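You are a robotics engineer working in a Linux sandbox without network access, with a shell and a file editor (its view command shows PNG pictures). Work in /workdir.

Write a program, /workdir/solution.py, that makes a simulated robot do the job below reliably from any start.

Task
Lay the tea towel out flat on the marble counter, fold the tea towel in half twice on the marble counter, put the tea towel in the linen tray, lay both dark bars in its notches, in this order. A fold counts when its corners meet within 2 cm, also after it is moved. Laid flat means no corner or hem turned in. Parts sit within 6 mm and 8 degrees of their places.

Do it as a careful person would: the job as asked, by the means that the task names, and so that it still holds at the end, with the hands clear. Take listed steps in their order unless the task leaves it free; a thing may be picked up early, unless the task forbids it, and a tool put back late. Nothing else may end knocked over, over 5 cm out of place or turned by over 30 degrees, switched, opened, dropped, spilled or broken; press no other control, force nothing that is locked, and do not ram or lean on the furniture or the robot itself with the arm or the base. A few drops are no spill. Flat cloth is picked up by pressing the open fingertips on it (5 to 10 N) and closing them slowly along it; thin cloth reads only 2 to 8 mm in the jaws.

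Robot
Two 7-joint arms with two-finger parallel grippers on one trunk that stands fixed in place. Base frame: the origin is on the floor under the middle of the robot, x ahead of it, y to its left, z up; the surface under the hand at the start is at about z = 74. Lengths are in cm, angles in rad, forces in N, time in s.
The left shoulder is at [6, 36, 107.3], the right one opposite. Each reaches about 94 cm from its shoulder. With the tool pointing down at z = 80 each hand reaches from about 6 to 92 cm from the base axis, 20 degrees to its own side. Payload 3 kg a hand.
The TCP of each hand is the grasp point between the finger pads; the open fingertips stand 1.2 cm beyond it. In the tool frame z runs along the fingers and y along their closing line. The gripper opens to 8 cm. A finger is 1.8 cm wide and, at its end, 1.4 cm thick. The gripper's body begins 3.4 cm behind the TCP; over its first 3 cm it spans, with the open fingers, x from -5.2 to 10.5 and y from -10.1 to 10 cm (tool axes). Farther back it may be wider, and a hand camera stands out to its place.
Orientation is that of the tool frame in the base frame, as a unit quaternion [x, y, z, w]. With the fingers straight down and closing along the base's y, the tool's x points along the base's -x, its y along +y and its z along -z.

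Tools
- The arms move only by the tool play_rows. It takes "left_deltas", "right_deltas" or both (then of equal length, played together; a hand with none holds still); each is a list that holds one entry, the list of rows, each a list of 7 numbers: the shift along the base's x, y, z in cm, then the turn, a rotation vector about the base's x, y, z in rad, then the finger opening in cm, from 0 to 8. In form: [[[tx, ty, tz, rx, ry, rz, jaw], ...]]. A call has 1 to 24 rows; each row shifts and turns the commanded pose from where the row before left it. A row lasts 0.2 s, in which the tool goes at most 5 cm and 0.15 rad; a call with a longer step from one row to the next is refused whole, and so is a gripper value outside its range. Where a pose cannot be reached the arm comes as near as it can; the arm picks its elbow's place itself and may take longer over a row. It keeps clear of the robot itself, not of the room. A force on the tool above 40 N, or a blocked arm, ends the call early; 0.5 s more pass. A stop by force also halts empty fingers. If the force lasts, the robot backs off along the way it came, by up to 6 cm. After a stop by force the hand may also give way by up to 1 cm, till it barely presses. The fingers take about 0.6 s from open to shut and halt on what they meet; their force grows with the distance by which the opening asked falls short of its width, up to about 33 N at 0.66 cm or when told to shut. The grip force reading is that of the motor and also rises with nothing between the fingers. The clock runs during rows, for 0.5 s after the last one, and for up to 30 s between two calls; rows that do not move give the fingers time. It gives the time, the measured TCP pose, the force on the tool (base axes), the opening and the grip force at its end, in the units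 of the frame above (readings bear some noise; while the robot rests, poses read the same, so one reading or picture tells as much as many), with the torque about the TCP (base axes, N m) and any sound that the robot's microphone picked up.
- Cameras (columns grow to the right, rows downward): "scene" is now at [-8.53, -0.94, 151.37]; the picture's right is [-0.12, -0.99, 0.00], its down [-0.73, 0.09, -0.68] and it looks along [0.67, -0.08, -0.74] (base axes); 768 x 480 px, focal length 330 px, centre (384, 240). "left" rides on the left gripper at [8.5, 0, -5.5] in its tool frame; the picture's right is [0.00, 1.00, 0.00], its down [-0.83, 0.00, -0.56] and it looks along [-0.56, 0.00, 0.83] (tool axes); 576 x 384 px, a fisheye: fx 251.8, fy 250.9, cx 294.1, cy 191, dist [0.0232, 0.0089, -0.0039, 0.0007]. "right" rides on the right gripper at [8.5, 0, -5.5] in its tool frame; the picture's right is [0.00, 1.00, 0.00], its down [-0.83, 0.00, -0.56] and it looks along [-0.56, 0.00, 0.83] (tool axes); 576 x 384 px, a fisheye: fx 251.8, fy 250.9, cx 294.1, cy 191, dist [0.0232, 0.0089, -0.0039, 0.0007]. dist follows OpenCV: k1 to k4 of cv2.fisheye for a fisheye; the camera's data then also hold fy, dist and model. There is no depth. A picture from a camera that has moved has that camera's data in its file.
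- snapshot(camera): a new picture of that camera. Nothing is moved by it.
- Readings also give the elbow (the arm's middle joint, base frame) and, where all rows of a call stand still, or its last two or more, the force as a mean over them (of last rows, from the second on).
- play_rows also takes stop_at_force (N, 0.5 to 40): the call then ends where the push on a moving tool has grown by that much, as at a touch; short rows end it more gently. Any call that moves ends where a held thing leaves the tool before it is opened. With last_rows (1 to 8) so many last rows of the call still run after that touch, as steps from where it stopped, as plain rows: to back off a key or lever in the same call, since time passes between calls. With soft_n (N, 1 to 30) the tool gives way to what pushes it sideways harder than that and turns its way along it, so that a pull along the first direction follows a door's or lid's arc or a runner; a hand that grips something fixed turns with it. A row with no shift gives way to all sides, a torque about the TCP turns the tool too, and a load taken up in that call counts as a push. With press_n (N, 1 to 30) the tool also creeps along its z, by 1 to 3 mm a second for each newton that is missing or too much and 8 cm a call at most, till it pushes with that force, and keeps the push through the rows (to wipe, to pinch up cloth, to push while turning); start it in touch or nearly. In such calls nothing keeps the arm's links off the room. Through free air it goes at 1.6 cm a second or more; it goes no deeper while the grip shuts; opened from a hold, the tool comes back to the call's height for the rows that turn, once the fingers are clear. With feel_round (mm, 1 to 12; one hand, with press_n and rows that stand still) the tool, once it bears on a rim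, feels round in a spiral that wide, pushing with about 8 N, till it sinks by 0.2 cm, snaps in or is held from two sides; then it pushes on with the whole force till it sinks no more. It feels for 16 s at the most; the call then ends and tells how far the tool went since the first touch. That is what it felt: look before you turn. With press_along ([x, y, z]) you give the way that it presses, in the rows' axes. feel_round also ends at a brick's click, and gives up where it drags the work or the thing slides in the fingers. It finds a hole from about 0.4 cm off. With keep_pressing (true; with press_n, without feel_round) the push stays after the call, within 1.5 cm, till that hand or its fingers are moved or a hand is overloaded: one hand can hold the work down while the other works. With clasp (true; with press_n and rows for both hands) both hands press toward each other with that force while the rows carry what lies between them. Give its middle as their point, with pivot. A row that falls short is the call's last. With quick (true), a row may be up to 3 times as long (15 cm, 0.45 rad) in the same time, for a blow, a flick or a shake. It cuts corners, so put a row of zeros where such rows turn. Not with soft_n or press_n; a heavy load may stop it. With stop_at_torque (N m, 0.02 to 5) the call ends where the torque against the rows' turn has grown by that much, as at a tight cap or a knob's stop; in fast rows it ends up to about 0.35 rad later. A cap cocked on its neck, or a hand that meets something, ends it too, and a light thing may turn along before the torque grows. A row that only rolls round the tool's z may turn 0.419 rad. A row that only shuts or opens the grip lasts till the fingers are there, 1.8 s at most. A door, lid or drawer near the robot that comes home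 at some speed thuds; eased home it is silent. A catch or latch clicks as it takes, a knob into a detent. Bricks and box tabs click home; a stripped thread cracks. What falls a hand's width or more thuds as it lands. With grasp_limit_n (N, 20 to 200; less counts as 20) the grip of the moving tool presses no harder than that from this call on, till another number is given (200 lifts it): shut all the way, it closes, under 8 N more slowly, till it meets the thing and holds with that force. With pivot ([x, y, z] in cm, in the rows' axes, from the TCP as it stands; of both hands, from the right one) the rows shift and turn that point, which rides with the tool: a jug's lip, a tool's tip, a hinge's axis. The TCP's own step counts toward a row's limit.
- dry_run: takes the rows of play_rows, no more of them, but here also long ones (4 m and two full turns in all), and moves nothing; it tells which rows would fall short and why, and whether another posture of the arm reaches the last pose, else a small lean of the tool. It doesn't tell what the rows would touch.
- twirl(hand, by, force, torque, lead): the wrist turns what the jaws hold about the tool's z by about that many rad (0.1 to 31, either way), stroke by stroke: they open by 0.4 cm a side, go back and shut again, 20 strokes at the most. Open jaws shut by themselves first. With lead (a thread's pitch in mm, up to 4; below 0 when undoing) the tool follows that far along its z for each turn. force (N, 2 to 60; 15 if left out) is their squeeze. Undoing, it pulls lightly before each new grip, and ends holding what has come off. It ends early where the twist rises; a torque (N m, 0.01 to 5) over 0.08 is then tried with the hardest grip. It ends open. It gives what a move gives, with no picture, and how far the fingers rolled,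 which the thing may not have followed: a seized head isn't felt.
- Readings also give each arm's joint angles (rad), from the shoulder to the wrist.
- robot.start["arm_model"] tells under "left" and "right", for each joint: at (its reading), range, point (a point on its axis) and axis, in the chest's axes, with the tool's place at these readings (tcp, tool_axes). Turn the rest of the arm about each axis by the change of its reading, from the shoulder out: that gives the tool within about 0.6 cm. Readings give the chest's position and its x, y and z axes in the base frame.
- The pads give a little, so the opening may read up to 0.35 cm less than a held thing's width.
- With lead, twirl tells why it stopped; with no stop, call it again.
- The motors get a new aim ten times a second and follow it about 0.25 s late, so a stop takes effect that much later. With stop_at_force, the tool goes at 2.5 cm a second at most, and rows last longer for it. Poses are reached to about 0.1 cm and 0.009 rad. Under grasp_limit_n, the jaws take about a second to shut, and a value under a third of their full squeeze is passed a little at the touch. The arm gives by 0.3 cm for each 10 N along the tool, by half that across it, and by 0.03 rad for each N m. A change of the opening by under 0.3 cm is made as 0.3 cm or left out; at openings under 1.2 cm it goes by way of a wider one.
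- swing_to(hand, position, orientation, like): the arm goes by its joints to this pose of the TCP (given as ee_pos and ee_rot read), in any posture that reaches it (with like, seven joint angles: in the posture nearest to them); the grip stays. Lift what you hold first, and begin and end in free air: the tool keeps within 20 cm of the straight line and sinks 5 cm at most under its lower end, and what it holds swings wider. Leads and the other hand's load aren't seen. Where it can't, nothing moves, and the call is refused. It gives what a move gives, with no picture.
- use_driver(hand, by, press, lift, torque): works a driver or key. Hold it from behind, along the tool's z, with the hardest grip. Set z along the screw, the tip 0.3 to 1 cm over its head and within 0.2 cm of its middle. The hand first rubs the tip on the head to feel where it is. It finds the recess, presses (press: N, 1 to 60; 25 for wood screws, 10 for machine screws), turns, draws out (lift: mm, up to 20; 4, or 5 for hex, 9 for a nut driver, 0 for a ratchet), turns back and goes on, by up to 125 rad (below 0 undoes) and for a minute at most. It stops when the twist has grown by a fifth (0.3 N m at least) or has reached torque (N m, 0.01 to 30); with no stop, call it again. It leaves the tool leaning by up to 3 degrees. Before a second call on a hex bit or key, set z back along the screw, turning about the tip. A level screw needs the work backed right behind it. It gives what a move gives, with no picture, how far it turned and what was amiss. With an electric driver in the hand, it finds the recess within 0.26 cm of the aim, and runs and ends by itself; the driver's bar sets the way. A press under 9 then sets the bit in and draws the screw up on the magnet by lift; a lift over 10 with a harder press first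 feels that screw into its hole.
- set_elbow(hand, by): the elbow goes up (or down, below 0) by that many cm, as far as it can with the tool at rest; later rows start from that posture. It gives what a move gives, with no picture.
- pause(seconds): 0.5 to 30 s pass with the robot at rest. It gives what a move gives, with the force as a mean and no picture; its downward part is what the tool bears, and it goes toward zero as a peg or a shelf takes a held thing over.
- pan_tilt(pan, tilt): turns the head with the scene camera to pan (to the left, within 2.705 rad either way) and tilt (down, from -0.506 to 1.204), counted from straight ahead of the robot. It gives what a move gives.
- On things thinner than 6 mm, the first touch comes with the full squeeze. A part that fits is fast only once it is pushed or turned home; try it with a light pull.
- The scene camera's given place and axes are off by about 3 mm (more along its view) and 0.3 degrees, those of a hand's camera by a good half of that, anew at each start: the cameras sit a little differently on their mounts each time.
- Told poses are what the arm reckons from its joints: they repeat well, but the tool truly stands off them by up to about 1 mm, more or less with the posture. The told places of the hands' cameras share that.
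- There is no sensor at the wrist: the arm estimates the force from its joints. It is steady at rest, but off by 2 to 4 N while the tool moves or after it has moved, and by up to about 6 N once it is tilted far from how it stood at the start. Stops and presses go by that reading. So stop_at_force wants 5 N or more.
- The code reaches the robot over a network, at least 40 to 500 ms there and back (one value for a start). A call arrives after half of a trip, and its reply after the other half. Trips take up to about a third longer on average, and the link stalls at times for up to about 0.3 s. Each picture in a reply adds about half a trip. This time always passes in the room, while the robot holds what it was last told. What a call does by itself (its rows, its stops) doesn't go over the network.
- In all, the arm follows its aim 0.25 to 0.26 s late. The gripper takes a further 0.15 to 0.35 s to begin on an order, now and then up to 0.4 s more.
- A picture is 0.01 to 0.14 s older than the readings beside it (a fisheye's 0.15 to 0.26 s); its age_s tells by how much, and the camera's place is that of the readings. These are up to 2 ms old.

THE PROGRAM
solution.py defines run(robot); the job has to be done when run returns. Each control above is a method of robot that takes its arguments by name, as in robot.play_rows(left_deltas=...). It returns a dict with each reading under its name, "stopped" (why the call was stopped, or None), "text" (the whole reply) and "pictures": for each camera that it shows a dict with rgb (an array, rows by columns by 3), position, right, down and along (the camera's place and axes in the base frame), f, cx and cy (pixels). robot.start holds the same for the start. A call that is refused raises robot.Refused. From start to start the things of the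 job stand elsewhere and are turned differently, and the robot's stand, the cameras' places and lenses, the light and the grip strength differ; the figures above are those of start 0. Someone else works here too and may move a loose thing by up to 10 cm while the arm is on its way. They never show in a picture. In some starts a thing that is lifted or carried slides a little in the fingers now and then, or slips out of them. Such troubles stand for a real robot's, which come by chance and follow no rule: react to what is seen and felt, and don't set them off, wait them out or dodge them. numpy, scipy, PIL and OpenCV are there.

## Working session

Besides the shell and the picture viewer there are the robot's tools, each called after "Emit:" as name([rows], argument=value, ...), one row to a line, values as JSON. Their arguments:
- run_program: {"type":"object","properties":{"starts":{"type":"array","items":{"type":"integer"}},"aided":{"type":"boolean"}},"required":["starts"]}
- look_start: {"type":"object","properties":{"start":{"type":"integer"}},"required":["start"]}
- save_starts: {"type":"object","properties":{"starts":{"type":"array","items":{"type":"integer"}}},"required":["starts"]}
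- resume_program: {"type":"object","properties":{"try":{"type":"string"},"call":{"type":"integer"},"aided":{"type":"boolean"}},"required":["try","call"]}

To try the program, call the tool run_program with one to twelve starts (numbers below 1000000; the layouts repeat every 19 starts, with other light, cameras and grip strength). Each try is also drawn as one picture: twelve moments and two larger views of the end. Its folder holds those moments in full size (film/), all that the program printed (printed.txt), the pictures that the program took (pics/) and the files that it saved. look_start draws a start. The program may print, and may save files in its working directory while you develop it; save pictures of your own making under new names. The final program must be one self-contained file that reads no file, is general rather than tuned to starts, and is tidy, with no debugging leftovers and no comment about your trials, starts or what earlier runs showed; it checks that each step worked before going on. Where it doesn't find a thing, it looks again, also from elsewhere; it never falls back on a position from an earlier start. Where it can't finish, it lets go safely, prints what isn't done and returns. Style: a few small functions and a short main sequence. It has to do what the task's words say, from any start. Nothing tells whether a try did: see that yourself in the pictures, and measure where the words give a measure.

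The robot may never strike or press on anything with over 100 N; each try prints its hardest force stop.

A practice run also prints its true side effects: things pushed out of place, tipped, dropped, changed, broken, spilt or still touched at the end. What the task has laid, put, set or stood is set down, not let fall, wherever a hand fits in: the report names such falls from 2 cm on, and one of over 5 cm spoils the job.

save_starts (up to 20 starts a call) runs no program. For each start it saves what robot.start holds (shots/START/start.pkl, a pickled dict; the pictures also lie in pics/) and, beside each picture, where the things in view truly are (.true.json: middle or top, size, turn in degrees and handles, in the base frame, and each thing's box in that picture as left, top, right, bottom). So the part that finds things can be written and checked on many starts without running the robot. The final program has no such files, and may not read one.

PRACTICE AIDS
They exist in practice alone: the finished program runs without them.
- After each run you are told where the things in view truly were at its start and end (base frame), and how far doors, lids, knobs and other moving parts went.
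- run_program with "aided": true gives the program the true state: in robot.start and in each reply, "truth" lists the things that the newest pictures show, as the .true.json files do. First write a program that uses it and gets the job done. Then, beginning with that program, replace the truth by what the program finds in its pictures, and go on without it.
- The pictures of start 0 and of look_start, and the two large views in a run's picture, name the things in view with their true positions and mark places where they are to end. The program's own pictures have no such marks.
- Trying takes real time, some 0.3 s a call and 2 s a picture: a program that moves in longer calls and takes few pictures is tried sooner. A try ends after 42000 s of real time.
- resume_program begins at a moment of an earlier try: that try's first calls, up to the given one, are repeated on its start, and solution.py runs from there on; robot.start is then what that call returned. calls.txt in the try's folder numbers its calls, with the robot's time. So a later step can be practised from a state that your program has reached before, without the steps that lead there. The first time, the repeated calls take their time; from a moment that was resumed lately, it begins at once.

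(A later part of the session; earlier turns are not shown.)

```bash
cd /workdir; ls; wc -l src/*; cat src/p0_head.py src/p4_towel.py
```

```text
__pycache__
dev
keep
old
pics
runs
sheet_old.txt
shots
solution.py
src
start0
v
   61 src/p0_head.py
  323 src/p1_see.py
  144 src/p2_things.py
  199 src/p3_move.py
  342 src/p4_towel.py
  191 src/p5_fold.py
  112 src/p6_bars.py
 1372 total
"""Spread a tea towel, fold it twice, put it in the linen tray and lay two bars across it.

Lengths are in cm and angles in degrees, in the robot's base frame.
"""
from collections import namedtuple
from contextlib import suppress
from itertools import product, takewhile

import cv2
import numpy as np
from scipy import ndimage
from scipy.optimize import least_squares, minimize
from scipy.spatial.distance import pdist
from scipy.spatial.transform import Rotation

TOP = 74.0                      # height of the counter
TOUCH = 75.4                    # TCP height with the fingertips on cloth
LONG, SHORT = 45.0, 35.0        # the towel's sides
STRIPE = 1.765                  # width of its stripes
PUSH = 10                       # N with which the fingertips bear on cloth
CLEAR = 0.10                    # the worst misfit of a corner that lies open
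INSET = 1.7                     # a corner is pinched this far along its hem
SPAN = 41.2                     # between the hands when they hold a long hem taut
SKEW = 1.9                      # of the spread towel, with which its layers come out even
DROP = 16.2                     # from a hand that holds the first fold to the hems
DIAGONAL = 38                   # angle between its diagonal and its long sides
TRAY = (28.0, 22.8)             # outer size of the tray
RIM, END_WALL = 78.6, 77.3      # heights of its notched walls and of its end walls
NOTCH, NOTCH_FLOOR = 6.0, 77.3  # how far the notches lie from its middle, and their height
BAR = (24.4, 1.6)               # length and thickness of a bar
GRIP_HEIGHT = 1.5               # of the TCP over a held bar's underside
TRIES, ROUNDS = 8, 14           # fresh starts with the towel, and rounds of looking and acting in a step
PATIENCE = 3000                 # seconds after which the towel is given up
NEAREST = 38.0                  # the hands rise freely only this far from the trunk
CRAMPED, REACH = 40.0, 76.0     # and pinch well only between these distances from their shoulders
HANDS = ("left", "right")
SIDE = {"left": 1, "right": -1}
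SHOULDER = {"left": np.array([6, 36, 107.3]), "right": np.array([6, -36, 107.3])}
MID_YAW = {"left": -65, "right": 35}    # the middle of each wrist's turning range
POSTURE = [0, 0, 0, 2.3, 0, 1, 0]       # joint angles with the elbow up
DOWN = Rotation.from_quat([0, 1, 0, 0])


class Trouble(Exception):
    """A step did not work out."""


def unit(v):
    return np.asarray(v, float) / np.linalg.norm(v)


def way(angle):
    return np.array([np.cos(np.radians(angle)), np.sin(np.radians(angle))])


def heading(v):
    return np.degrees(np.arctan2(v[1], v[0]))


def left_of(v):
    return np.array([-v[1], v[0]])


# ---------------------------------------------------------------- finding the way about

Site = namedtuple("Site", "front left back lane")


def first_sight(arms):
    for tilt in (0.85, 0.7, 1.0, 0.85):
        counter = find_counter(arms.look("scene"))
        if counter:
            return counter
        arms.robot.pan_tilt(pan=0, tilt=tilt)
    raise Trouble("the marble counter does not show")


def look_with_both(arms, x, y, z):
    arms.move(left=[pose((x, y + 22), z, 0)], right=[pose((x, y - 22), z, 0)])
    arms.rest(0.5)
    return [arms.look(hand) for hand in HANDS]


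def survey(arms):
    """The marble's edges, how far back it is free, and the y of the middle of the towel's place."""
    rough = first_sight(arms)
    fronts = [seen.front for seen in map(find_counter, look_with_both(arms, rough.front + 11, rough.left - 50, 107))
              if seen and abs(seen.front - rough.front - 1.5) < 2.5]
    counter = Counter(max(fronts, default=rough.front + 1.5) + 0.25, rough.left)
    card = find_card(look_with_both(arms, counter.front + 23, counter.left - 46, 116), counter)
    lane = np.clip(counter.left - 34, 8, 21)
    back = min([counter.front + 45] + [x for x, y in card if y > lane - 24])
    return Site(*counter, max(back, counter.front + 30), lane)


def parked(site, hand):
    return pose((site.front + 10, site.lane + {"left": 26, "right": -44}[hand]), 104, 0)


def see_cloth(arms, site, hand, z=TOP + 0.1):
    cloth = Cloth(arms.look(hand), site, z)
    if cloth.mask.sum() < 60 * cloth.res ** 2:
        raise Trouble("the towel does not show")
    return cloth


def view(arms, site, hand, at, height, z=TOP + 0.1):
    """The towel at the level z, as one hand's camera sees it from over a place."""
    arms.jaw[hand] = 1.5
    arms.move(**{hand: [pose((max(at[0], NEAREST), at[1]), height, 0)]})
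    return see_cloth(arms, site, hand, z)


def overview(arms, site):
    """The towel as seen from over its place, or else from over the tray."""
    arms.move(right=[parked(site, "right")])
    with suppress(Trouble):
        cloth = view(arms, site, "left", (site.front + 12, site.lane + 2), 107)
        if cloth.points(cloth.mask)[:, 1].mean() > site.lane - 28:
            return cloth
    arms.move(left=[parked(site, "left")])
    return view(arms, site, "right", (site.front + 12, site.lane - 44), 107)


def abreast(y, span, *points):
    """Paths for both hands, facing each other, through points (x, z) or (x, z, tilt of the fingers toward the robot)."""
    return {hand: [pose((x, y + side * span / 2), z, -90 * side, side * sum(tilt)) for x, z, *tilt in points]
            for hand, side in SIDE.items()}


def put_down(arms, site):
    """Lower what cloth the hands hold on to the counter, and take them clear."""
    apart = arms.at("left") - arms.at("right")
    if np.linalg.norm(apart) < 22:
        arms.grip(4, "left")
        arms.shift(left=[*14 * unit(apart[:2]), 3])
    laden = {hand: arms.aloft(hand, 88) for hand in HANDS
             if arms.holds(hand) and (arms.at(hand)[2] > 86 or arms.at(hand)[0] < site.front)}
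    idle = [hand for hand in HANDS if hand not in laden]
    if idle:
        with suppress(Trouble):
            arms.release(4, *idle)
            arms.move(**{hand: [parked(site, hand)] for hand in idle})
    if laden:
        shift = site.lane - np.mean([start[1] for start in laden.values()])
        with suppress(Trouble):
            arms.move(step=3, **{hand: [start] + [pose((site.front + 14, start[1] + shift), z, start[3]) for z in (start[2], 81)]
                                 for hand, start in laden.items()})
        with suppress(Trouble):
            arms.release(4, *laden)


# ---------------------------------------------------------------- spreading the towel

def long_edge(corner):
    """The point of the long hem that is pinched to hold a corner."""
    across = left_of(corner.long)
    return Edge(corner.at + INSET * corner.long, corner.long, across * np.sign(across @ corner.short))


def handed(corner, hand):
    """The corner with that hem taken as its long one which the hand would hold at the front of the flat towel."""
    if (left_of(corner.long) @ corner.short > 0) == (hand == "left"):
        return corner
    return corner._replace(long=corner.short, short=corner.long)


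def can_pinch(site, hand, corner):
    spot = over(hand, long_edge(handed(corner, hand)), TOUCH)
    return (reach(hand, spot) < 80 and abs(spot[3] - MID_YAW[hand]) < 155
            and site.front - 1.5 < spot[0] < site.back - 9)


def draw_in(arms, site, hand, corner):
    """Slide a corner inward if it lies too near the shoulder, or so near the counter's edge that a finger would miss the top."""
    edge = long_edge(corner)
    lack = site.front + 0.3 - (edge.at - 2 * edge.inward)[0]
    slide = (lack + 1.5) * way(0) * (lack > 0)
    while reach(hand, edge.at + slide) < CRAMPED:
        slide += 2 * way(-50 * SIDE[hand])
    if slide.any():
        x, y = corner.at + 5 * unit(corner.long + corner.short)
        at = np.array([max(x, site.front + 2), y])
        arms.stroke(PUSH, 0, **{hand: (pose(at, TOUCH, 0), pose(at + slide, TOUCH, 0))})
    return corner._replace(at=corner.at + slide)


def pinch_corners(arms, site, **corners):
    """Hover over the corners and pinch them if they lie open in a close picture; tell whether they did."""
    corners = {hand: draw_in(arms, site, hand, handed(corner, hand)) for hand, corner in corners.items()}
    arms.jaw.update(dict.fromkeys(corners, 6))
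    arms.move(**{hand: [over(hand, long_edge(corner), z) for z in (max(arms.at(hand)[2] - 8, 88), 87)]
                 for hand, corner in corners.items()})
    edges = {}
    for hand, corner in corners.items():
        again = [handed(c, hand) for c in find_corners(Cloth(arms.look(hand), site), CLEAR)]
        again = [c for c in again if np.linalg.norm(c.at - corner.at) < 4 and c.long @ corner.long > 0.7]
        if not again:
            return False
        edges[hand] = long_edge(again[0])
    arms.pinch(4.8, **edges)
    return True


def pinch_tip(arms, hand, cloth, outward):
    """Pinch the part of the towel that stands out farthest in a direction, from its sides so that it gets no dog-ear."""
    along = way(MID_YAW[hand] + (heading(outward) - MID_YAW[hand] + 90) % 180 - 90)
    edge = Edge(tip_of(cloth, outward)[0], along, np.zeros(2))
    arms.move(**{hand: [over(hand, edge, max(arms.at(hand)[2] - 8, 92))]})
    arms.pinch(5.4, **{hand: edge})


def pinch_flap(arms, site, cloth):
    """Pinch one of the narrowest tips of the towel's outline with the left hand."""
    tips = [(outward, *tip_of(cloth, outward)) for outward in map(way, range(0, 360, 15))]
    tips = [(area * np.random.uniform(1, 1.5), outward) for outward, (x, y), area in tips
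            if site.front + 3 < x < site.back - 9 and site.lane - 24 < y < site.left - 3]
    if not tips:
        return fetch_towel(arms, site, cloth)
    pinch_tip(arms, "left", cloth, min(tips, key=lambda tip: tip[0])[1])


def fetch_towel(arms, site, cloth):
    """Pinch a towel that has strayed from its place anywhere, to bring it back."""
    points = cloth.points(~cloth.grown(~cloth.mask, 3) & (cloth.x > site.front + 1))
    if not len(points):
        raise Trouble("the towel is out of reach")
    at = points[np.argmin(np.linalg.norm(points - points.mean(0) - np.random.normal(0, 2, 2), axis=1))]
    hand = "left" if at[1] > site.lane - 20 else "right"
    arms.move(**{other: [pose((max(at[0], NEAREST), at[1]), 100, 0) if other == hand else parked(site, other)] for other in HANDS})
    arms.pinch(6, **{hand: Edge(at, way(0), np.zeros(2))})
    arms.rise(hand, z=122)
    raise Trouble("the towel has to come back to its place")


def trail(arms, site, path):
    """Hang the towel from the left hand and draw it along the counter, so that its lowest corner trails behind.

    The path holds points (y, z), with y counted from where it ends. The towel hangs free at the second one.
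    """
    x = site.front + 13
    end = min(site.left - 4, site.lane + 28, np.sqrt(REACH ** 2 - x ** 2) - 3)
    spots = [pose((x, end + y), z, -90) for y, z in path]
    arms.move(left=[pose((x, arms.at("left")[1]), 104, arms.here("left")[3]), *spots[:2]], right=[parked(site, "right")] * 3)
    arms.rest(1)
    arms.move(step=3, left=spots[2:])


def pinch_tail(arms, site):
    """Trail the towel, lower down if it hangs short, and pinch its end with the right hand."""
    for path in (((-39, 138), (-54, 136), (-50, 132), (-21, 122), (0, 101)),
                 ((-25, 118), (-40, 114), (-37, 107), (-18, 94), (0, 80))):
        trail(arms, site, path)
        head = arms.at("left")[1]
        for _ in range(3):
            cloth = view(arms, site, "right", (site.front + 11, head - 42), 102)
            if head - tip_of(cloth, way(-90))[0][1] < 19:
                break
            with suppress(Trouble):
                pinch_tip(arms, "right", cloth, way(-90))
                return arms.rise("right", z=82)
    raise Trouble("the towel does not trail")


def lay_diagonal(arms, site):
    """Stretch the towel, held by opposite corners, and lay it as a triangle whose free corners point at the robot."""
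    y, span = min(site.lane + 29, site.left - 5) - 25, np.clip(np.linalg.norm(arms.at("left") - arms.at("right")), 27.5, 46)
    near, far = max(site.front - 3, NEAREST - 2), min(site.front + 30, site.back - 7)
    arms.move(**abreast(y, span, (site.front + 10, 108), (near, 106)))
    arms.feel(8, **abreast(y, 51, (near, 106)))
    span = arms.at("left")[1] - arms.at("right")[1] - 2
    arms.move(step=2.5, **abreast(y, span, (near, 100), (near + 7, 96), (far, 84)))
    arms.release(4, "right")


def pinch_mate(arms, site):
    """Pinch the triangle's free corner that shares a long hem with the one in the left hand, if it lies on top."""
    held = arms.at("left")[:2]
    cloth = view(arms, site, "right", (site.front + 9, held[1] - 36), 101)
    for corner in (handed(c, "right") for c in find_corners(cloth, CLEAR)):
        hem = held - corner.at
        if (SHORT + 0.5 < np.linalg.norm(hem) < LONG + 1 and hem[0] > 7 and unit(hem) @ corner.long > 0.8
                and can_pinch(site, "right", corner) and lies_on_top(cloth, corner)):
            return pinch_corners(arms, site, right=corner)
    return False


def lay_flat(arms, site):
    """Hang the towel by its long hem and lay it down toward the robot."""
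    arms.rise(*HANDS, z=84)
    arms.move(**abreast(site.lane, 35, (site.front + 14, 115)))
    arms.feel(10, **abreast(site.lane, SPAN, (site.front + 14, 115)))
    span = arms.at("left")[1] - arms.at("right")[1]
    if span < 38:
        raise Trouble("the hands hold no long hem")
    x = np.clip(site.back + 2.5, site.front + 37.5, site.front + 42)
    arms.move(step=3, **abreast(site.lane, span, (x, 113, -10), (x, 110.5, -10)))
    arms.rest(1.5)
    arms.move(step=3.5, **abreast(site.lane, span, (x - 8, 105.5, -10), (x - 33.5, 79.8),
                                  (min(x - 33.5, front_line(site) + 4), 79.8)))
    arms.release(5, *HANDS)


def front_line(site):
    """The x at which the spread towel's near hem belongs: behind the counter's edge if there is room for that."""
    return np.clip(site.back - SHORT - 0.5, site.front - 2.5, max(site.front + 1.5, NEAREST - 2))


def slide_sheet(arms, site, points, x):
    """Press on the spread towel at two points and slide them till they lie abreast at x."""
    goals = np.c_[[x, x], site.lane + np.array([0.5, -0.5]) * np.linalg.norm(points[0] - points[1])]
    arms.stroke(PUSH, 8, **{hand: (pose(at, TOUCH, 0), pose(goal, TOUCH, 0)) for hand, at, goal in zip(HANDS, points, goals)})


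def smooth(arms, site, sheet):
    """Slide the towel till its near hem hangs over the counter's edge and falls open, and draw it back."""
    x, hem = max(site.front + 2, NEAREST), site.front - 7
    slide_sheet(arms, site, sheet.at([14, -14], [x - hem - SHORT / 2] * 2), x)
    depth = min(30, site.back - 5 - front_line(site))
    slide_sheet(arms, site, np.array([(hem + depth, site.lane + y) for y in (14, -14)]), front_line(site) + depth)


def square_up(arms, site, sheet):
    """Slide the spread towel on to its place."""
    depth = 9 if sheet_corners(sheet)[:2, 0].mean() > front_line(site) + 2 else min(28, site.back - 6 - front_line(site))
    slide_sheet(arms, site, sheet.at([14, -14], [depth - SHORT / 2] * 2), front_line(site) + depth + 0.5)


def unskew(arms, site, sheet, by):
    """Stretch the spread towel's shorter diagonal, so that its far hem goes so far to the left."""
    depth = min(SHORT - 4, site.back - 6 - sheet_corners(sheet)[:2, 0].mean())
    left, right = sheet.at([LONG / 2 - 4, 4 - LONG / 2], np.array([depth, 4])[::1 if by > 0 else -1] - SHORT / 2)
    pull = (0.5 + 0.5 * abs(by)) * unit(left - right)
    arms.stroke(PUSH, 0, left=(pose(left, TOUCH, 0), pose(left + pull, TOUCH, 0)),
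                right=(pose(right, TOUCH, 0), pose(right - pull, TOUCH, 0)))


def spread_by_hem(arms, site, cloth, sheet):
    """Lay a nearly flat towel down anew by its two near corners, if they lie open."""
    corners = find_corners(cloth, CLEAR + 0.03)
    hem = {hand: c for hand, at in zip(HANDS, sheet_corners(sheet)) for c in corners
           if np.linalg.norm(c.at - at) < 2 and can_pinch(site, hand, c)}
    if len(hem) < 2 or not pinch_corners(arms, site, **hem):
        return False
    lay_flat(arms, site)
    return True


def spread_by_corner(arms, site, cloth):
    """From one corner, get the one opposite, then the other end of its long hem, and lay the towel down.

    Where a corner does not show, the towel is left stretched out, which brings others to light.
    """
    corners = [c for c in find_corners(cloth, CLEAR + 0.02) if can_pinch(site, "left", c) and c.at[1] > site.lane - 20]
    corners.sort(key=lambda c: c.misfit + 0.02 * (handed(c, "left") is not c) + 0.002 * (c.at[0] - c.at[1]))
    arms.move(right=[arms.aloft("right", 95), parked(site, "right")])
    by_corner = any(pinch_corners(arms, site, left=corner) for corner in corners[:3])
    if not by_corner:
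        pinch_flap(arms, site, overview(arms, site))
    pinch_tail(arms, site)
    lay_diagonal(arms, site)
    if by_corner and pinch_mate(arms, site):
        lay_flat(arms, site)
    else:
        arms.release(4, "left")


def in_place(site, sheet):
    near = sheet_corners(sheet)[:2]
    behind = near[:, 0] - front_line(site)
    return -1.8 < behind.min() and behind.max() < 7 and np.ptp(behind) < 5 and abs(near[:, 1].mean() - site.lane) < 6


def spread(arms, site):
    """Lay the towel out flat, and give how it lies."""
    remedies = pulls = 0
    squeezed = max(front_line(site) + SHORT - site.back, 0)
    for done in arms.attempts(ROUNDS):
        cloth, sheet = overview(arms, site), None
        for hand in HANDS:
            arms.untwist(hand)
        with suppress(Trouble):
            sheet = fit_sheet(cloth, site)
        uneven = sheet and unevenness(cloth, sheet, site.front + 0.5) > 1 + min(0.08 * done, 0.5) + 0.25 * squeezed
        try:
            if not sheet or sheet.misfit > 0.14 or (uneven and remedies > 2):
                remedies = pulls = 0
                spread_by_corner(arms, site, cloth)
            elif uneven:
                remedies, pulls = remedies + 1, 0
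                if remedies % 2 or not spread_by_hem(arms, site, cloth, sheet):
                    smooth(arms, site, sheet)
            elif not in_place(site, sheet):
                square_up(arms, site, sheet)
            elif abs(skew(sheet) - SKEW) > 0.5 and pulls < 2:
                pulls += 1
                unskew(arms, site, sheet, SKEW - skew(sheet))
            else:
                return sheet
        except Trouble as trouble:
            print("Spreading the towel again:", trouble)
            put_down(arms, site)
    raise Trouble("the towel is not laid flat")
```

```bash
cd /workdir; cat src/p5_fold.py src/p3_move.py
```

```text
# ---------------------------------------------------------------- folding

def hem_middle(sheet, side):
    """Where the left (1) or the right (-1) short hem is pinched for the first fold."""
    at, behind = sheet.at([side * (LONG / 2 - 2.5)] * 2, np.array([0, 4]) + 0.1 * side - 0.1)
    return Edge(at, -side * left_of(unit(behind - at)), np.zeros(2))


def fold_once(arms, site, sheet):
    """Lift the towel by the middles of its short hems and lay it down doubled, with its open side to the robot.

    Its hems come up over the counter's edge, which keeps their corners from turning under.
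    """
    arms.jaw.update(left=4.8, right=4.8)
    arms.move(**{hand: [over(hand, hem_middle(sheet, side), z) for z in (92, 88)] for hand, side in SIDE.items()})
    arms.pinch(4.8, **{hand: hem_middle(fit_end(Cloth(arms.look(hand), site), sheet, side), side) for hand, side in SIDE.items()})
    left, right = arms.at("left"), arms.at("right")
    span, edge, x = np.linalg.norm(left - right), site.front, site.front + 20.5
    arms.move(step=3, **abreast(site.lane, span, ((left[0] + right[0]) / 2, 94), (edge - 4, 94)))
    arms.rest(1)
    arms.move(step=2.5, **abreast(site.lane, span, (edge - 4, 89.5), (edge + 3, 89.5), (edge + 10, 87, 10),
                                  (x - 6, 81, 25), (x - 3.5, 77.7, 25), (x, 77.6, 25)))


def swing_path(left, right, shift):
    """The way from the fold's left end round the front to its right end, which it misses by a shift."""
    middle, half = (left + right) / 2, np.linalg.norm(left - right) / 2
    arc = ((0, 0.975, 5, 10), (25, 0.9, 8, 2), (60, 0.85, 10, 0), (110, 0.85, 10, -4), (140, 0.9, 8, -14),
           (160, 0.965, 5.5, -21), (179, 1.015, 3.8, -25))
    return [pose(middle + share * half * way(90 + turn) + shift * min(turn / 160, 1), TOP + height, turn - 90, lean)
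            for turn, share, height, lean in arc]


def see_corners(arms, site, z):
    """A plan of the place where the corners are to meet, taken while the left hand holds the towel."""
    with suppress(Trouble):
        arms.move(right=[pose((max(site.front + 6, NEAREST), site.lane - 36), 97, 0)])
    cloth = see_cloth(arms, site, "right", z)
    arms.move(right=[parked(site, "right")])
    return cloth


def with_mate(corner, fold):
    """A corner, and the one that is as much too short as it is too long for a fold held at that place."""
    return np.array([corner, (2 * (fold[0] - DROP) - corner[0], corner[1])])


def fold_again(arms, site, reds, slack):
    """Let go of the fold's right end and swing its left end on to it, anew while that brings the corners closer.

    Tell whether they meet within the slack. If they do not, this fold is opened again.
    """
    left, right = arms.at("left")[:2], arms.at("right")[:2]
    arms.release(6, "right")
    lower = with_mate(outermost(see_corners(arms, site, TOP + 0.3)) + 0.2, right)
    shift, back = np.array([0.25, -0.8]), []
    for _ in range(3):
        path = swing_path(left, right, shift)
        arms.move(step=2.5, left=back + path[3 * bool(back):])
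        cloth = see_corners(arms, site, TOP + 0.8)
        top = fit_top(cloth, reds, outermost(cloth))
        upper = with_mate(top.at(LONG / 2, SHORT / 2) - 0.35, arms.at("left"))
        miss = lower.mean(0) - (0, 0.1) - upper.mean(0)
        if np.linalg.norm(miss) < 0.7:
            break
        shift, back = shift + np.clip(0.85 * miss, -1.5, 1.5), path[-2:1:-1]
    meet = top.misfit < 0.075 and pdist(np.vstack([lower, upper, outermost(cloth) + 0.1])).max() < slack
    if not meet:
        arms.move(step=2.5, left=path[-2::-1] + [pose(left, TOP + 3.8, -90, 25)])
    arms.release(6, "left")
    return meet


def unfold(arms, site, reds):
    """Pinch the once folded towel's top layer by its corners and lay the towel out again."""
    top = fit_flap(overview(arms, site), reds)
    edges = {hand: Edge(top.at(side * (LONG / 2 - INSET), 3 - SHORT / 2), way(-90 * side), np.zeros(2))
             for hand, side in SIDE.items()}
    arms.move(**{hand: [over(hand, edge, 92)] for hand, edge in edges.items()})
    arms.pinch(4.2, **edges)
    lay_flat(arms, site)


# ---------------------------------------------------------------- into the tray

def see_pack(arms, site, hand, at, inward, z=TOP + 0.7):
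    """A plan of the twice folded towel and its corners, as seen looking inward from its short open end."""
    cloth = view(arms, site, hand, at, z + 24, z)
    return cloth, check_size(in_order(outline(cloth, site.front + 0.9), inward), SHORT / 2, LONG / 2, 2.5)


def see_tray(arms, site, looks=0):
    """The tray's pose and the picture that shows it, from other places after many looks."""
    arms.jaw["right"] = 8
    for x, y in np.roll([(11, -86), (11, -78), (11, -94), (20, -86)], -max(looks - 4, 0), 0):
        arms.move(right=[pose((site.front + x, site.left + y), 106, 0)])
        pic = arms.look("right")
        for tray in find_boxes(pic, site, TRAY_BOX):
            return tray, pic
    raise Trouble("the tray does not show")


def slide_to_edge(arms, site, quad, overhang):
    """Turn and slide the folded towel till its open corner stands out over the counter's edge; give its corners."""
    goal = np.array([site.front - overhang - 0.3, site.lane - 9])
    for slack in (0.6, 0.6, 0.7, 0.9):
        corner, inward = quad[0], unit(quad[2] - quad[0])
        turn = heading(inward) / 2
        if abs(corner[0] - site.front + overhang) < slack and abs(turn) < 7 * slack:
            return quad
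        arms.stroke(8, 8, left=(pose(corner + 12 * inward, TOUCH, turn), pose(goal + 12 * way(0), TOUCH, -turn)))
        _, quad = see_pack(arms, site, "left", goal + 14 * way(0), way(DIAGONAL))
    raise Trouble("the towel does not slide to the edge")


def scoop_pose(site, y, back, down, width):
    """The pose with the lower fingertip so far back and down from the counter's edge, and the upper one over the cloth.

    The hand lies as flat as the trunk lets it.
    """
    lean = np.clip(3.5 * (site.front - max(back, 1.9) - 18), 25, 65)
    fingers, upward = way(lean - 90), way(lean)
    tip = np.array([site.front - back, TOP - min(down, max(width * upward[1] - 2.1, 0.3))])
    x, z = tip - 1.2 * fingers + width / 2 * upward
    return pose((x, y), z, 90, lean)


def take_corners(arms, site, y):
    """Scoop the overhanging corners up with the lower finger, and lift the towel if the grip has all four."""
    scoop = np.array([(1.0, 4.4, 8), (1.1, 3.4, 7), (1.5, 2.3, 6), (1.9, 1.3, 5), (1.9, 0.5, 4),
                      (1.2, 0.3, 3.4), (0.6, 0.2, 2.8), (0.6, 0, 2), (0.6, -0.1, 1.4)])
    entry, path = scoop_pose(site, y, 4.5, 4.4, 8), [scoop_pose(site, y, *row) for row in scoop]
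    at = lambda x, z, lean: pose((site.front + x, y), z, 90, lean)
    arms.jaw["right"] = 8
    arms.move(left=[parked(site, "left")] * 2, right=[at(8, 94, 0), raised(entry, 82)])
    arms.move(step=2, right=[entry, path[0]])
    arms.play({"right": np.c_[np.diff(path, axis=0)[:, :3], np.zeros((len(path) - 1, 3)), scoop[1:, 2]]})
    arms.grip(0, "right")
    if arms.opening("right") < 0.37:
        arms.grip(4, "right")
        arms.move(step=2, right=[raised(entry, 82)])
        arms.move(right=[at(8, 94, 0), parked(site, "right")])
        return False
    arms.move(step=2.5, right=[at(0, 81, path[0][4] - 10), at(5, 93, 20), at(14, 104, 0)])
    return True


def put_in_tray(arms, site):
    """Lift the folded towel by its corners and lay it down along its diagonal, into a near corner of the tray."""
    _, quad = see_pack(arms, site, "left", (site.front + 12, site.lane - 11), way(90))
    for overhang in (4, 5, 4):
        quad = slide_to_edge(arms, site, quad, overhang)
        tray, _ = see_tray(arms, site)
        if take_corners(arms, site, quad[0, 1]):
            break
    else:
        raise Trouble("the grip misses the corners")
    toward = tray.angle - DIAGONAL
    at = lambda ahead, aside, z, lean=0: pose(tray.at + ahead * way(toward) + aside * way(toward + 90), z, toward + 90, lean)
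    arms.move(step=3, right=[at(15.5, 0, 105.5)])
    arms.rest(1)
    arms.move(step=2, right=[at(15, 0, 102), at(15, 0, 99), at(11.5, -1.5, 93), at(3.5, -3.5, 86), at(-3.5, -2.5, 82, 15)])
    arms.feel(10, right=[at(-9, -0.5, 79.4, 20)])
    arms.release(4, "right")


def check_stowed(arms, site):
    """Make sure that the towel lies neatly folded in the tray."""
    tray, _ = see_tray(arms, site)
    cloth, quad = see_pack(arms, site, "right", tray.at - (2, 0), way(tray.angle), TOP + 1.5)
    if np.linalg.norm(quad.mean(0) - tray.at) > 3.5 or fit_pack(cloth, quad).misfit > 0.09:
        raise Trouble("the towel does not lie neatly in the tray")


def stow_towel(arms, site):
    """Spread the towel, fold it twice and put it in the tray, starting over where a step goes wrong."""
    for done in arms.attempts(TRIES):
        try:
            sheet = spread(arms, site)
            fold_once(arms, site, sheet)
            if fold_again(arms, site, sheet.reds, 1.8 + 0.05 * done):
                put_in_tray(arms, site)
                return check_stowed(arms, site)
            print("Opening the towel again: its corners do not meet")
            unfold(arms, site, sheet.reds)
        except Trouble as trouble:
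            print("Starting over with the towel:", trouble)
            put_down(arms, site)
    raise Trouble("the towel is not folded and in the tray, and no bar is laid")


# ---------------------------------------------------------------- moving

def pose(at, z, yaw, lean=0.0, pitch=0.0):
    """A hand's pose: it faces the heading yaw; its fingers point down, but to the right by lean and ahead by pitch."""
    return np.array([at[0], at[1], z, yaw, lean, pitch], float)


def raised(spot, z):
    return pose(spot, z, *spot[3:])


def reach(hand, at):
    return np.linalg.norm(at[:2] - SHOULDER[hand][:2])


def wrist_turn(hand, yaw):
    """The heading as it lies within the hand's turning range."""
    return (yaw - MID_YAW[hand] + 180) % 360 - 180 + MID_YAW[hand]


Edge = namedtuple("Edge", "at along inward dip", defaults=[0.0])


def over(hand, edge, z):
    """The pose over a point of an edge, with the jaws across it and tilted down outside it by its dip."""
    return pose(edge.at, z, wrist_turn(hand, heading(edge.along)), -edge.dip * left_of(edge.along) @ edge.inward)


def orientation(hand, spot):
    """The tool's orientation for a pose, tipped outward where the arm is too short for it and inward where cramped."""
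    out, angles = spot[:3] - SHOULDER[hand], np.arange(-40, 80) * 0.015
    turn = Rotation.from_euler("xyz", [-spot[4], -spot[5], spot[3]], degrees=True) * DOWN
    tips = Rotation.from_rotvec(np.outer(angles, unit([out[1], -out[0], 0]))) * turn
    fingers = tips.apply([0, 0, 1])
    wrist = out - 20.7 * fingers
    along = (wrist * fingers).sum(1)
    stretch = np.hypot(along, np.linalg.norm(wrist - along[:, None] * fingers, axis=1) - 8.8)
    strain = np.abs(stretch - np.clip(stretch, 27, 70))
    return tips[int(np.argmin(strain + 0.5 * np.abs(angles)))]


class Arms:
    """Both arms and the cameras."""

    def __init__(self, robot):
        self.robot, self.state = robot, dict(robot.start)
        self.jaw = {hand: self.opening(hand) * (self.opening(hand) > 2) for hand in HANDS}
        self.white = {}

    def at(self, hand):
        return np.array(self.state[hand + "_ee_pos"], float)

    def turn(self, hand):
        return Rotation.from_quat(self.state[hand + "_ee_rot"])

    def here(self, hand, z=None):
        """The upright pose nearest to the hand's, at height z if that is given."""
        q = (self.turn(hand) * DOWN.inv()).as_quat()
        yaw = wrist_turn(hand, np.degrees(2 * np.arctan2(q[2], q[3])))
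        return pose(self.at(hand), z or self.at(hand)[2], yaw)

    def aloft(self, hand, z):
        """The upright pose over the hand, at height z or more."""
        x, y, height, yaw = self.here(hand)[:4]
        return pose((max(x, NEAREST), y), max(z, height), yaw)

    def opening(self, hand):
        return min(self.state[hand + "_opening"], 8.0)

    def holds(self, hand):
        return self.jaw[hand] == 0 and self.opening(hand) > 0.08

    def play(self, rows, **options):
        """Play rows for one or both hands and tell whether they were cut short."""
        for first in range(0, max(map(len, rows.values()), default=0), 24):
            deltas = {hand + "_deltas": [np.asarray(r[first:first + 24], float).tolist()] for hand, r in rows.items()}
            try:
                self.state.update(self.robot.play_rows(**deltas, **options))
            except self.robot.Refused as refusal:
                raise Trouble(f"a move was refused: {refusal}") from refusal
            if self.state["stopped"]:
                return True
        return False

    def leg(self, hand, start, turn, end, count):
        """The rows that take a hand from a pose, held at the given turn, to another."""
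        extra = (turn * orientation(hand, start).inv()).as_rotvec()
        turns = Rotation.concatenate([Rotation.from_rotvec(extra * (1 - s)) * orientation(hand, start + (end - start) * s)
                                      for s in np.linspace(0, 1, count + 1)])
        shift = np.tile((end - start)[:3] / count, (count, 1))
        return np.c_[shift, (turns[1:] * turns[:-1].inv()).as_rotvec(), np.full(count, self.jaw[hand])]

    def rows(self, paths, step):
        """The rows that take the hands through their lists of poses together."""
        rows, starts = {hand: [] for hand in paths}, {hand: (self.here(hand), self.turn(hand)) for hand in paths}
        for ends in zip(*paths.values()):
            count, excess = 1, 2
            while excess > 1 and count < 200:
                legs = {hand: self.leg(hand, *starts[hand], end, count) for hand, end in zip(paths, ends)}
                excess = max(np.linalg.norm(leg[:, :6].reshape(-1, 2, 3) / [[step], [0.145]], axis=2).max()
                             for leg in legs.values())
                count = int(np.ceil(count * excess))
            for hand, end in zip(paths, ends):
                rows[hand] += list(legs[hand])
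                starts[hand] = end, orientation(hand, end)
        return rows

    def move(self, step=4.8, **paths):
        """Move the hands through their lists of poses, by at most step in a row."""
        if self.play(self.rows(paths, step)):
            raise Trouble(self.state["stopped"].split(";")[0])
        for hand, path in paths.items():
            if np.linalg.norm(self.at(hand) - path[-1][:3]) > 1.5:
                raise Trouble(f"the {hand} hand did not get where it was sent")

    def feel(self, force, **paths):
        """Move slowly and tell whether a push of that force ended the move."""
        return self.play(self.rows(paths, 0.5), stop_at_force=force)

    def shift(self, **ways):
        """Shift the hands as they are turned."""
        count = 1 + int(max(map(np.linalg.norm, ways.values())) / 2.5)
        self.play({hand: [[*np.divide(by, count), 0, 0, 0, self.jaw[hand]]] * count for hand, by in ways.items()})

    def grip(self, width, *hands):
        self.jaw.update(dict.fromkeys(hands, width))
        self.shift(**dict.fromkeys(hands, (0, 0, 0)))

    def press(self, force, **steps):
        """Bear down on what lies under the fingertips, then go on through rows while pressing.

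        The push is lighter near the shoulder, where the arm is stiff and a sliding fingertip judders.
        """
        if min(reach(hand, self.at(hand)) for hand in steps) < CRAMPED - 3:
            force = min(force, 6)
        steps = {hand: [[0] * 6 + [self.jaw[hand]]] * 4 + rows for hand, rows in steps.items()}
        for first in range(0, max(map(len, steps.values())), 24):
            self.play({hand: rows[first:first + 24] for hand, rows in steps.items()}, press_n=force)

    def touch_down(self, **spots):
        """Bring the hands to just over their poses, or to whatever the fingertips meet first."""
        self.move(**{hand: [raised(spot, max(self.at(hand)[2] - 4, 80.5)), raised(spot, 80.5)] for hand, spot in spots.items()})
        self.feel(10, **{hand: [raised(spot, spot[2] + 0.8)] for hand, spot in spots.items()})

    def pinch(self, width, **edges):
        """Press the open fingertips on the cloth and close them along it, farther in if they catch nothing.

        One finger sweeps an edge inward against the other. Where an edge has no inward, both close alike.
        """
        widths, step = np.linspace(width, 1.4, round((width - 1.4) / 0.6) + 1, retstep=True)
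        for beyond, dip in ((2, 0), (1.3, 2), (-0.3, 0)):
            self.jaw.update(dict.fromkeys(edges, width))
            self.touch_down(**{hand: over(hand, Edge(at + (width / 2 - beyond) * inward, along, inward, max(dip, least)), TOUCH)
                               for hand, (at, along, inward, least) in edges.items()})
            self.press(PUSH, **{hand: [[*edge.inward * -step / 2, 0, 0, 0, 0, w] for w in widths[1:]]
                                for hand, edge in edges.items()})
            self.grip(0, *edges)
            edges = {hand: edge for hand, edge in edges.items() if not self.holds(hand)}
            if not edges:
                return
        raise Trouble("the pinch caught no cloth")

    def rise(self, *hands, z=88):
        self.move(**{hand: [self.here(hand, max(81.5, self.at(hand)[2])), self.aloft(hand, z)] for hand in hands})

    def release(self, width, *hands):
        self.grip(width, *hands)
        self.rise(*hands)

    def stroke(self, force, width, **paths):
        """Press the fingertips on something at the first of some poses and slide it through the others."""
        self.jaw.update(dict.fromkeys(paths, width))
        self.move(**{hand: [raised(path[0], 88)] for hand, path in paths.items()})
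        self.touch_down(**{hand: path[0] for hand, path in paths.items()})
        self.press(force, **self.rows({hand: [raised(spot, self.at(hand)[2]) for spot in path[1:]]
                                       for hand, path in paths.items()}, 0.6))
        self.rise(*paths)

    def untwist(self, hand):
        """Bring an arm whose joints have wandered back to its plain posture, with the hand where it is."""
        if abs(self.state[hand + "_joint angles"][2]) > 0.8:
            with suppress(self.robot.Refused):
                self.state.update(self.robot.swing_to(hand=hand, position=self.at(hand).tolist(), like=POSTURE,
                                                      orientation=self.turn(hand).as_quat().tolist()))

    def attempts(self, count):
        """Count attempts for as long as there is time for them."""
        return takewhile(lambda _: self.state["t"] < PATIENCE, range(count))

    def rest(self, seconds):
        self.state.update(self.robot.pause(seconds=seconds))

    def look(self, camera):
        pic = self.robot.snapshot(camera=camera)["pictures"][camera]
        if camera not in self.white:
            self.white[camera] = marble_white(pic["rgb"])
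        return balanced(pic, self.white[camera])
```

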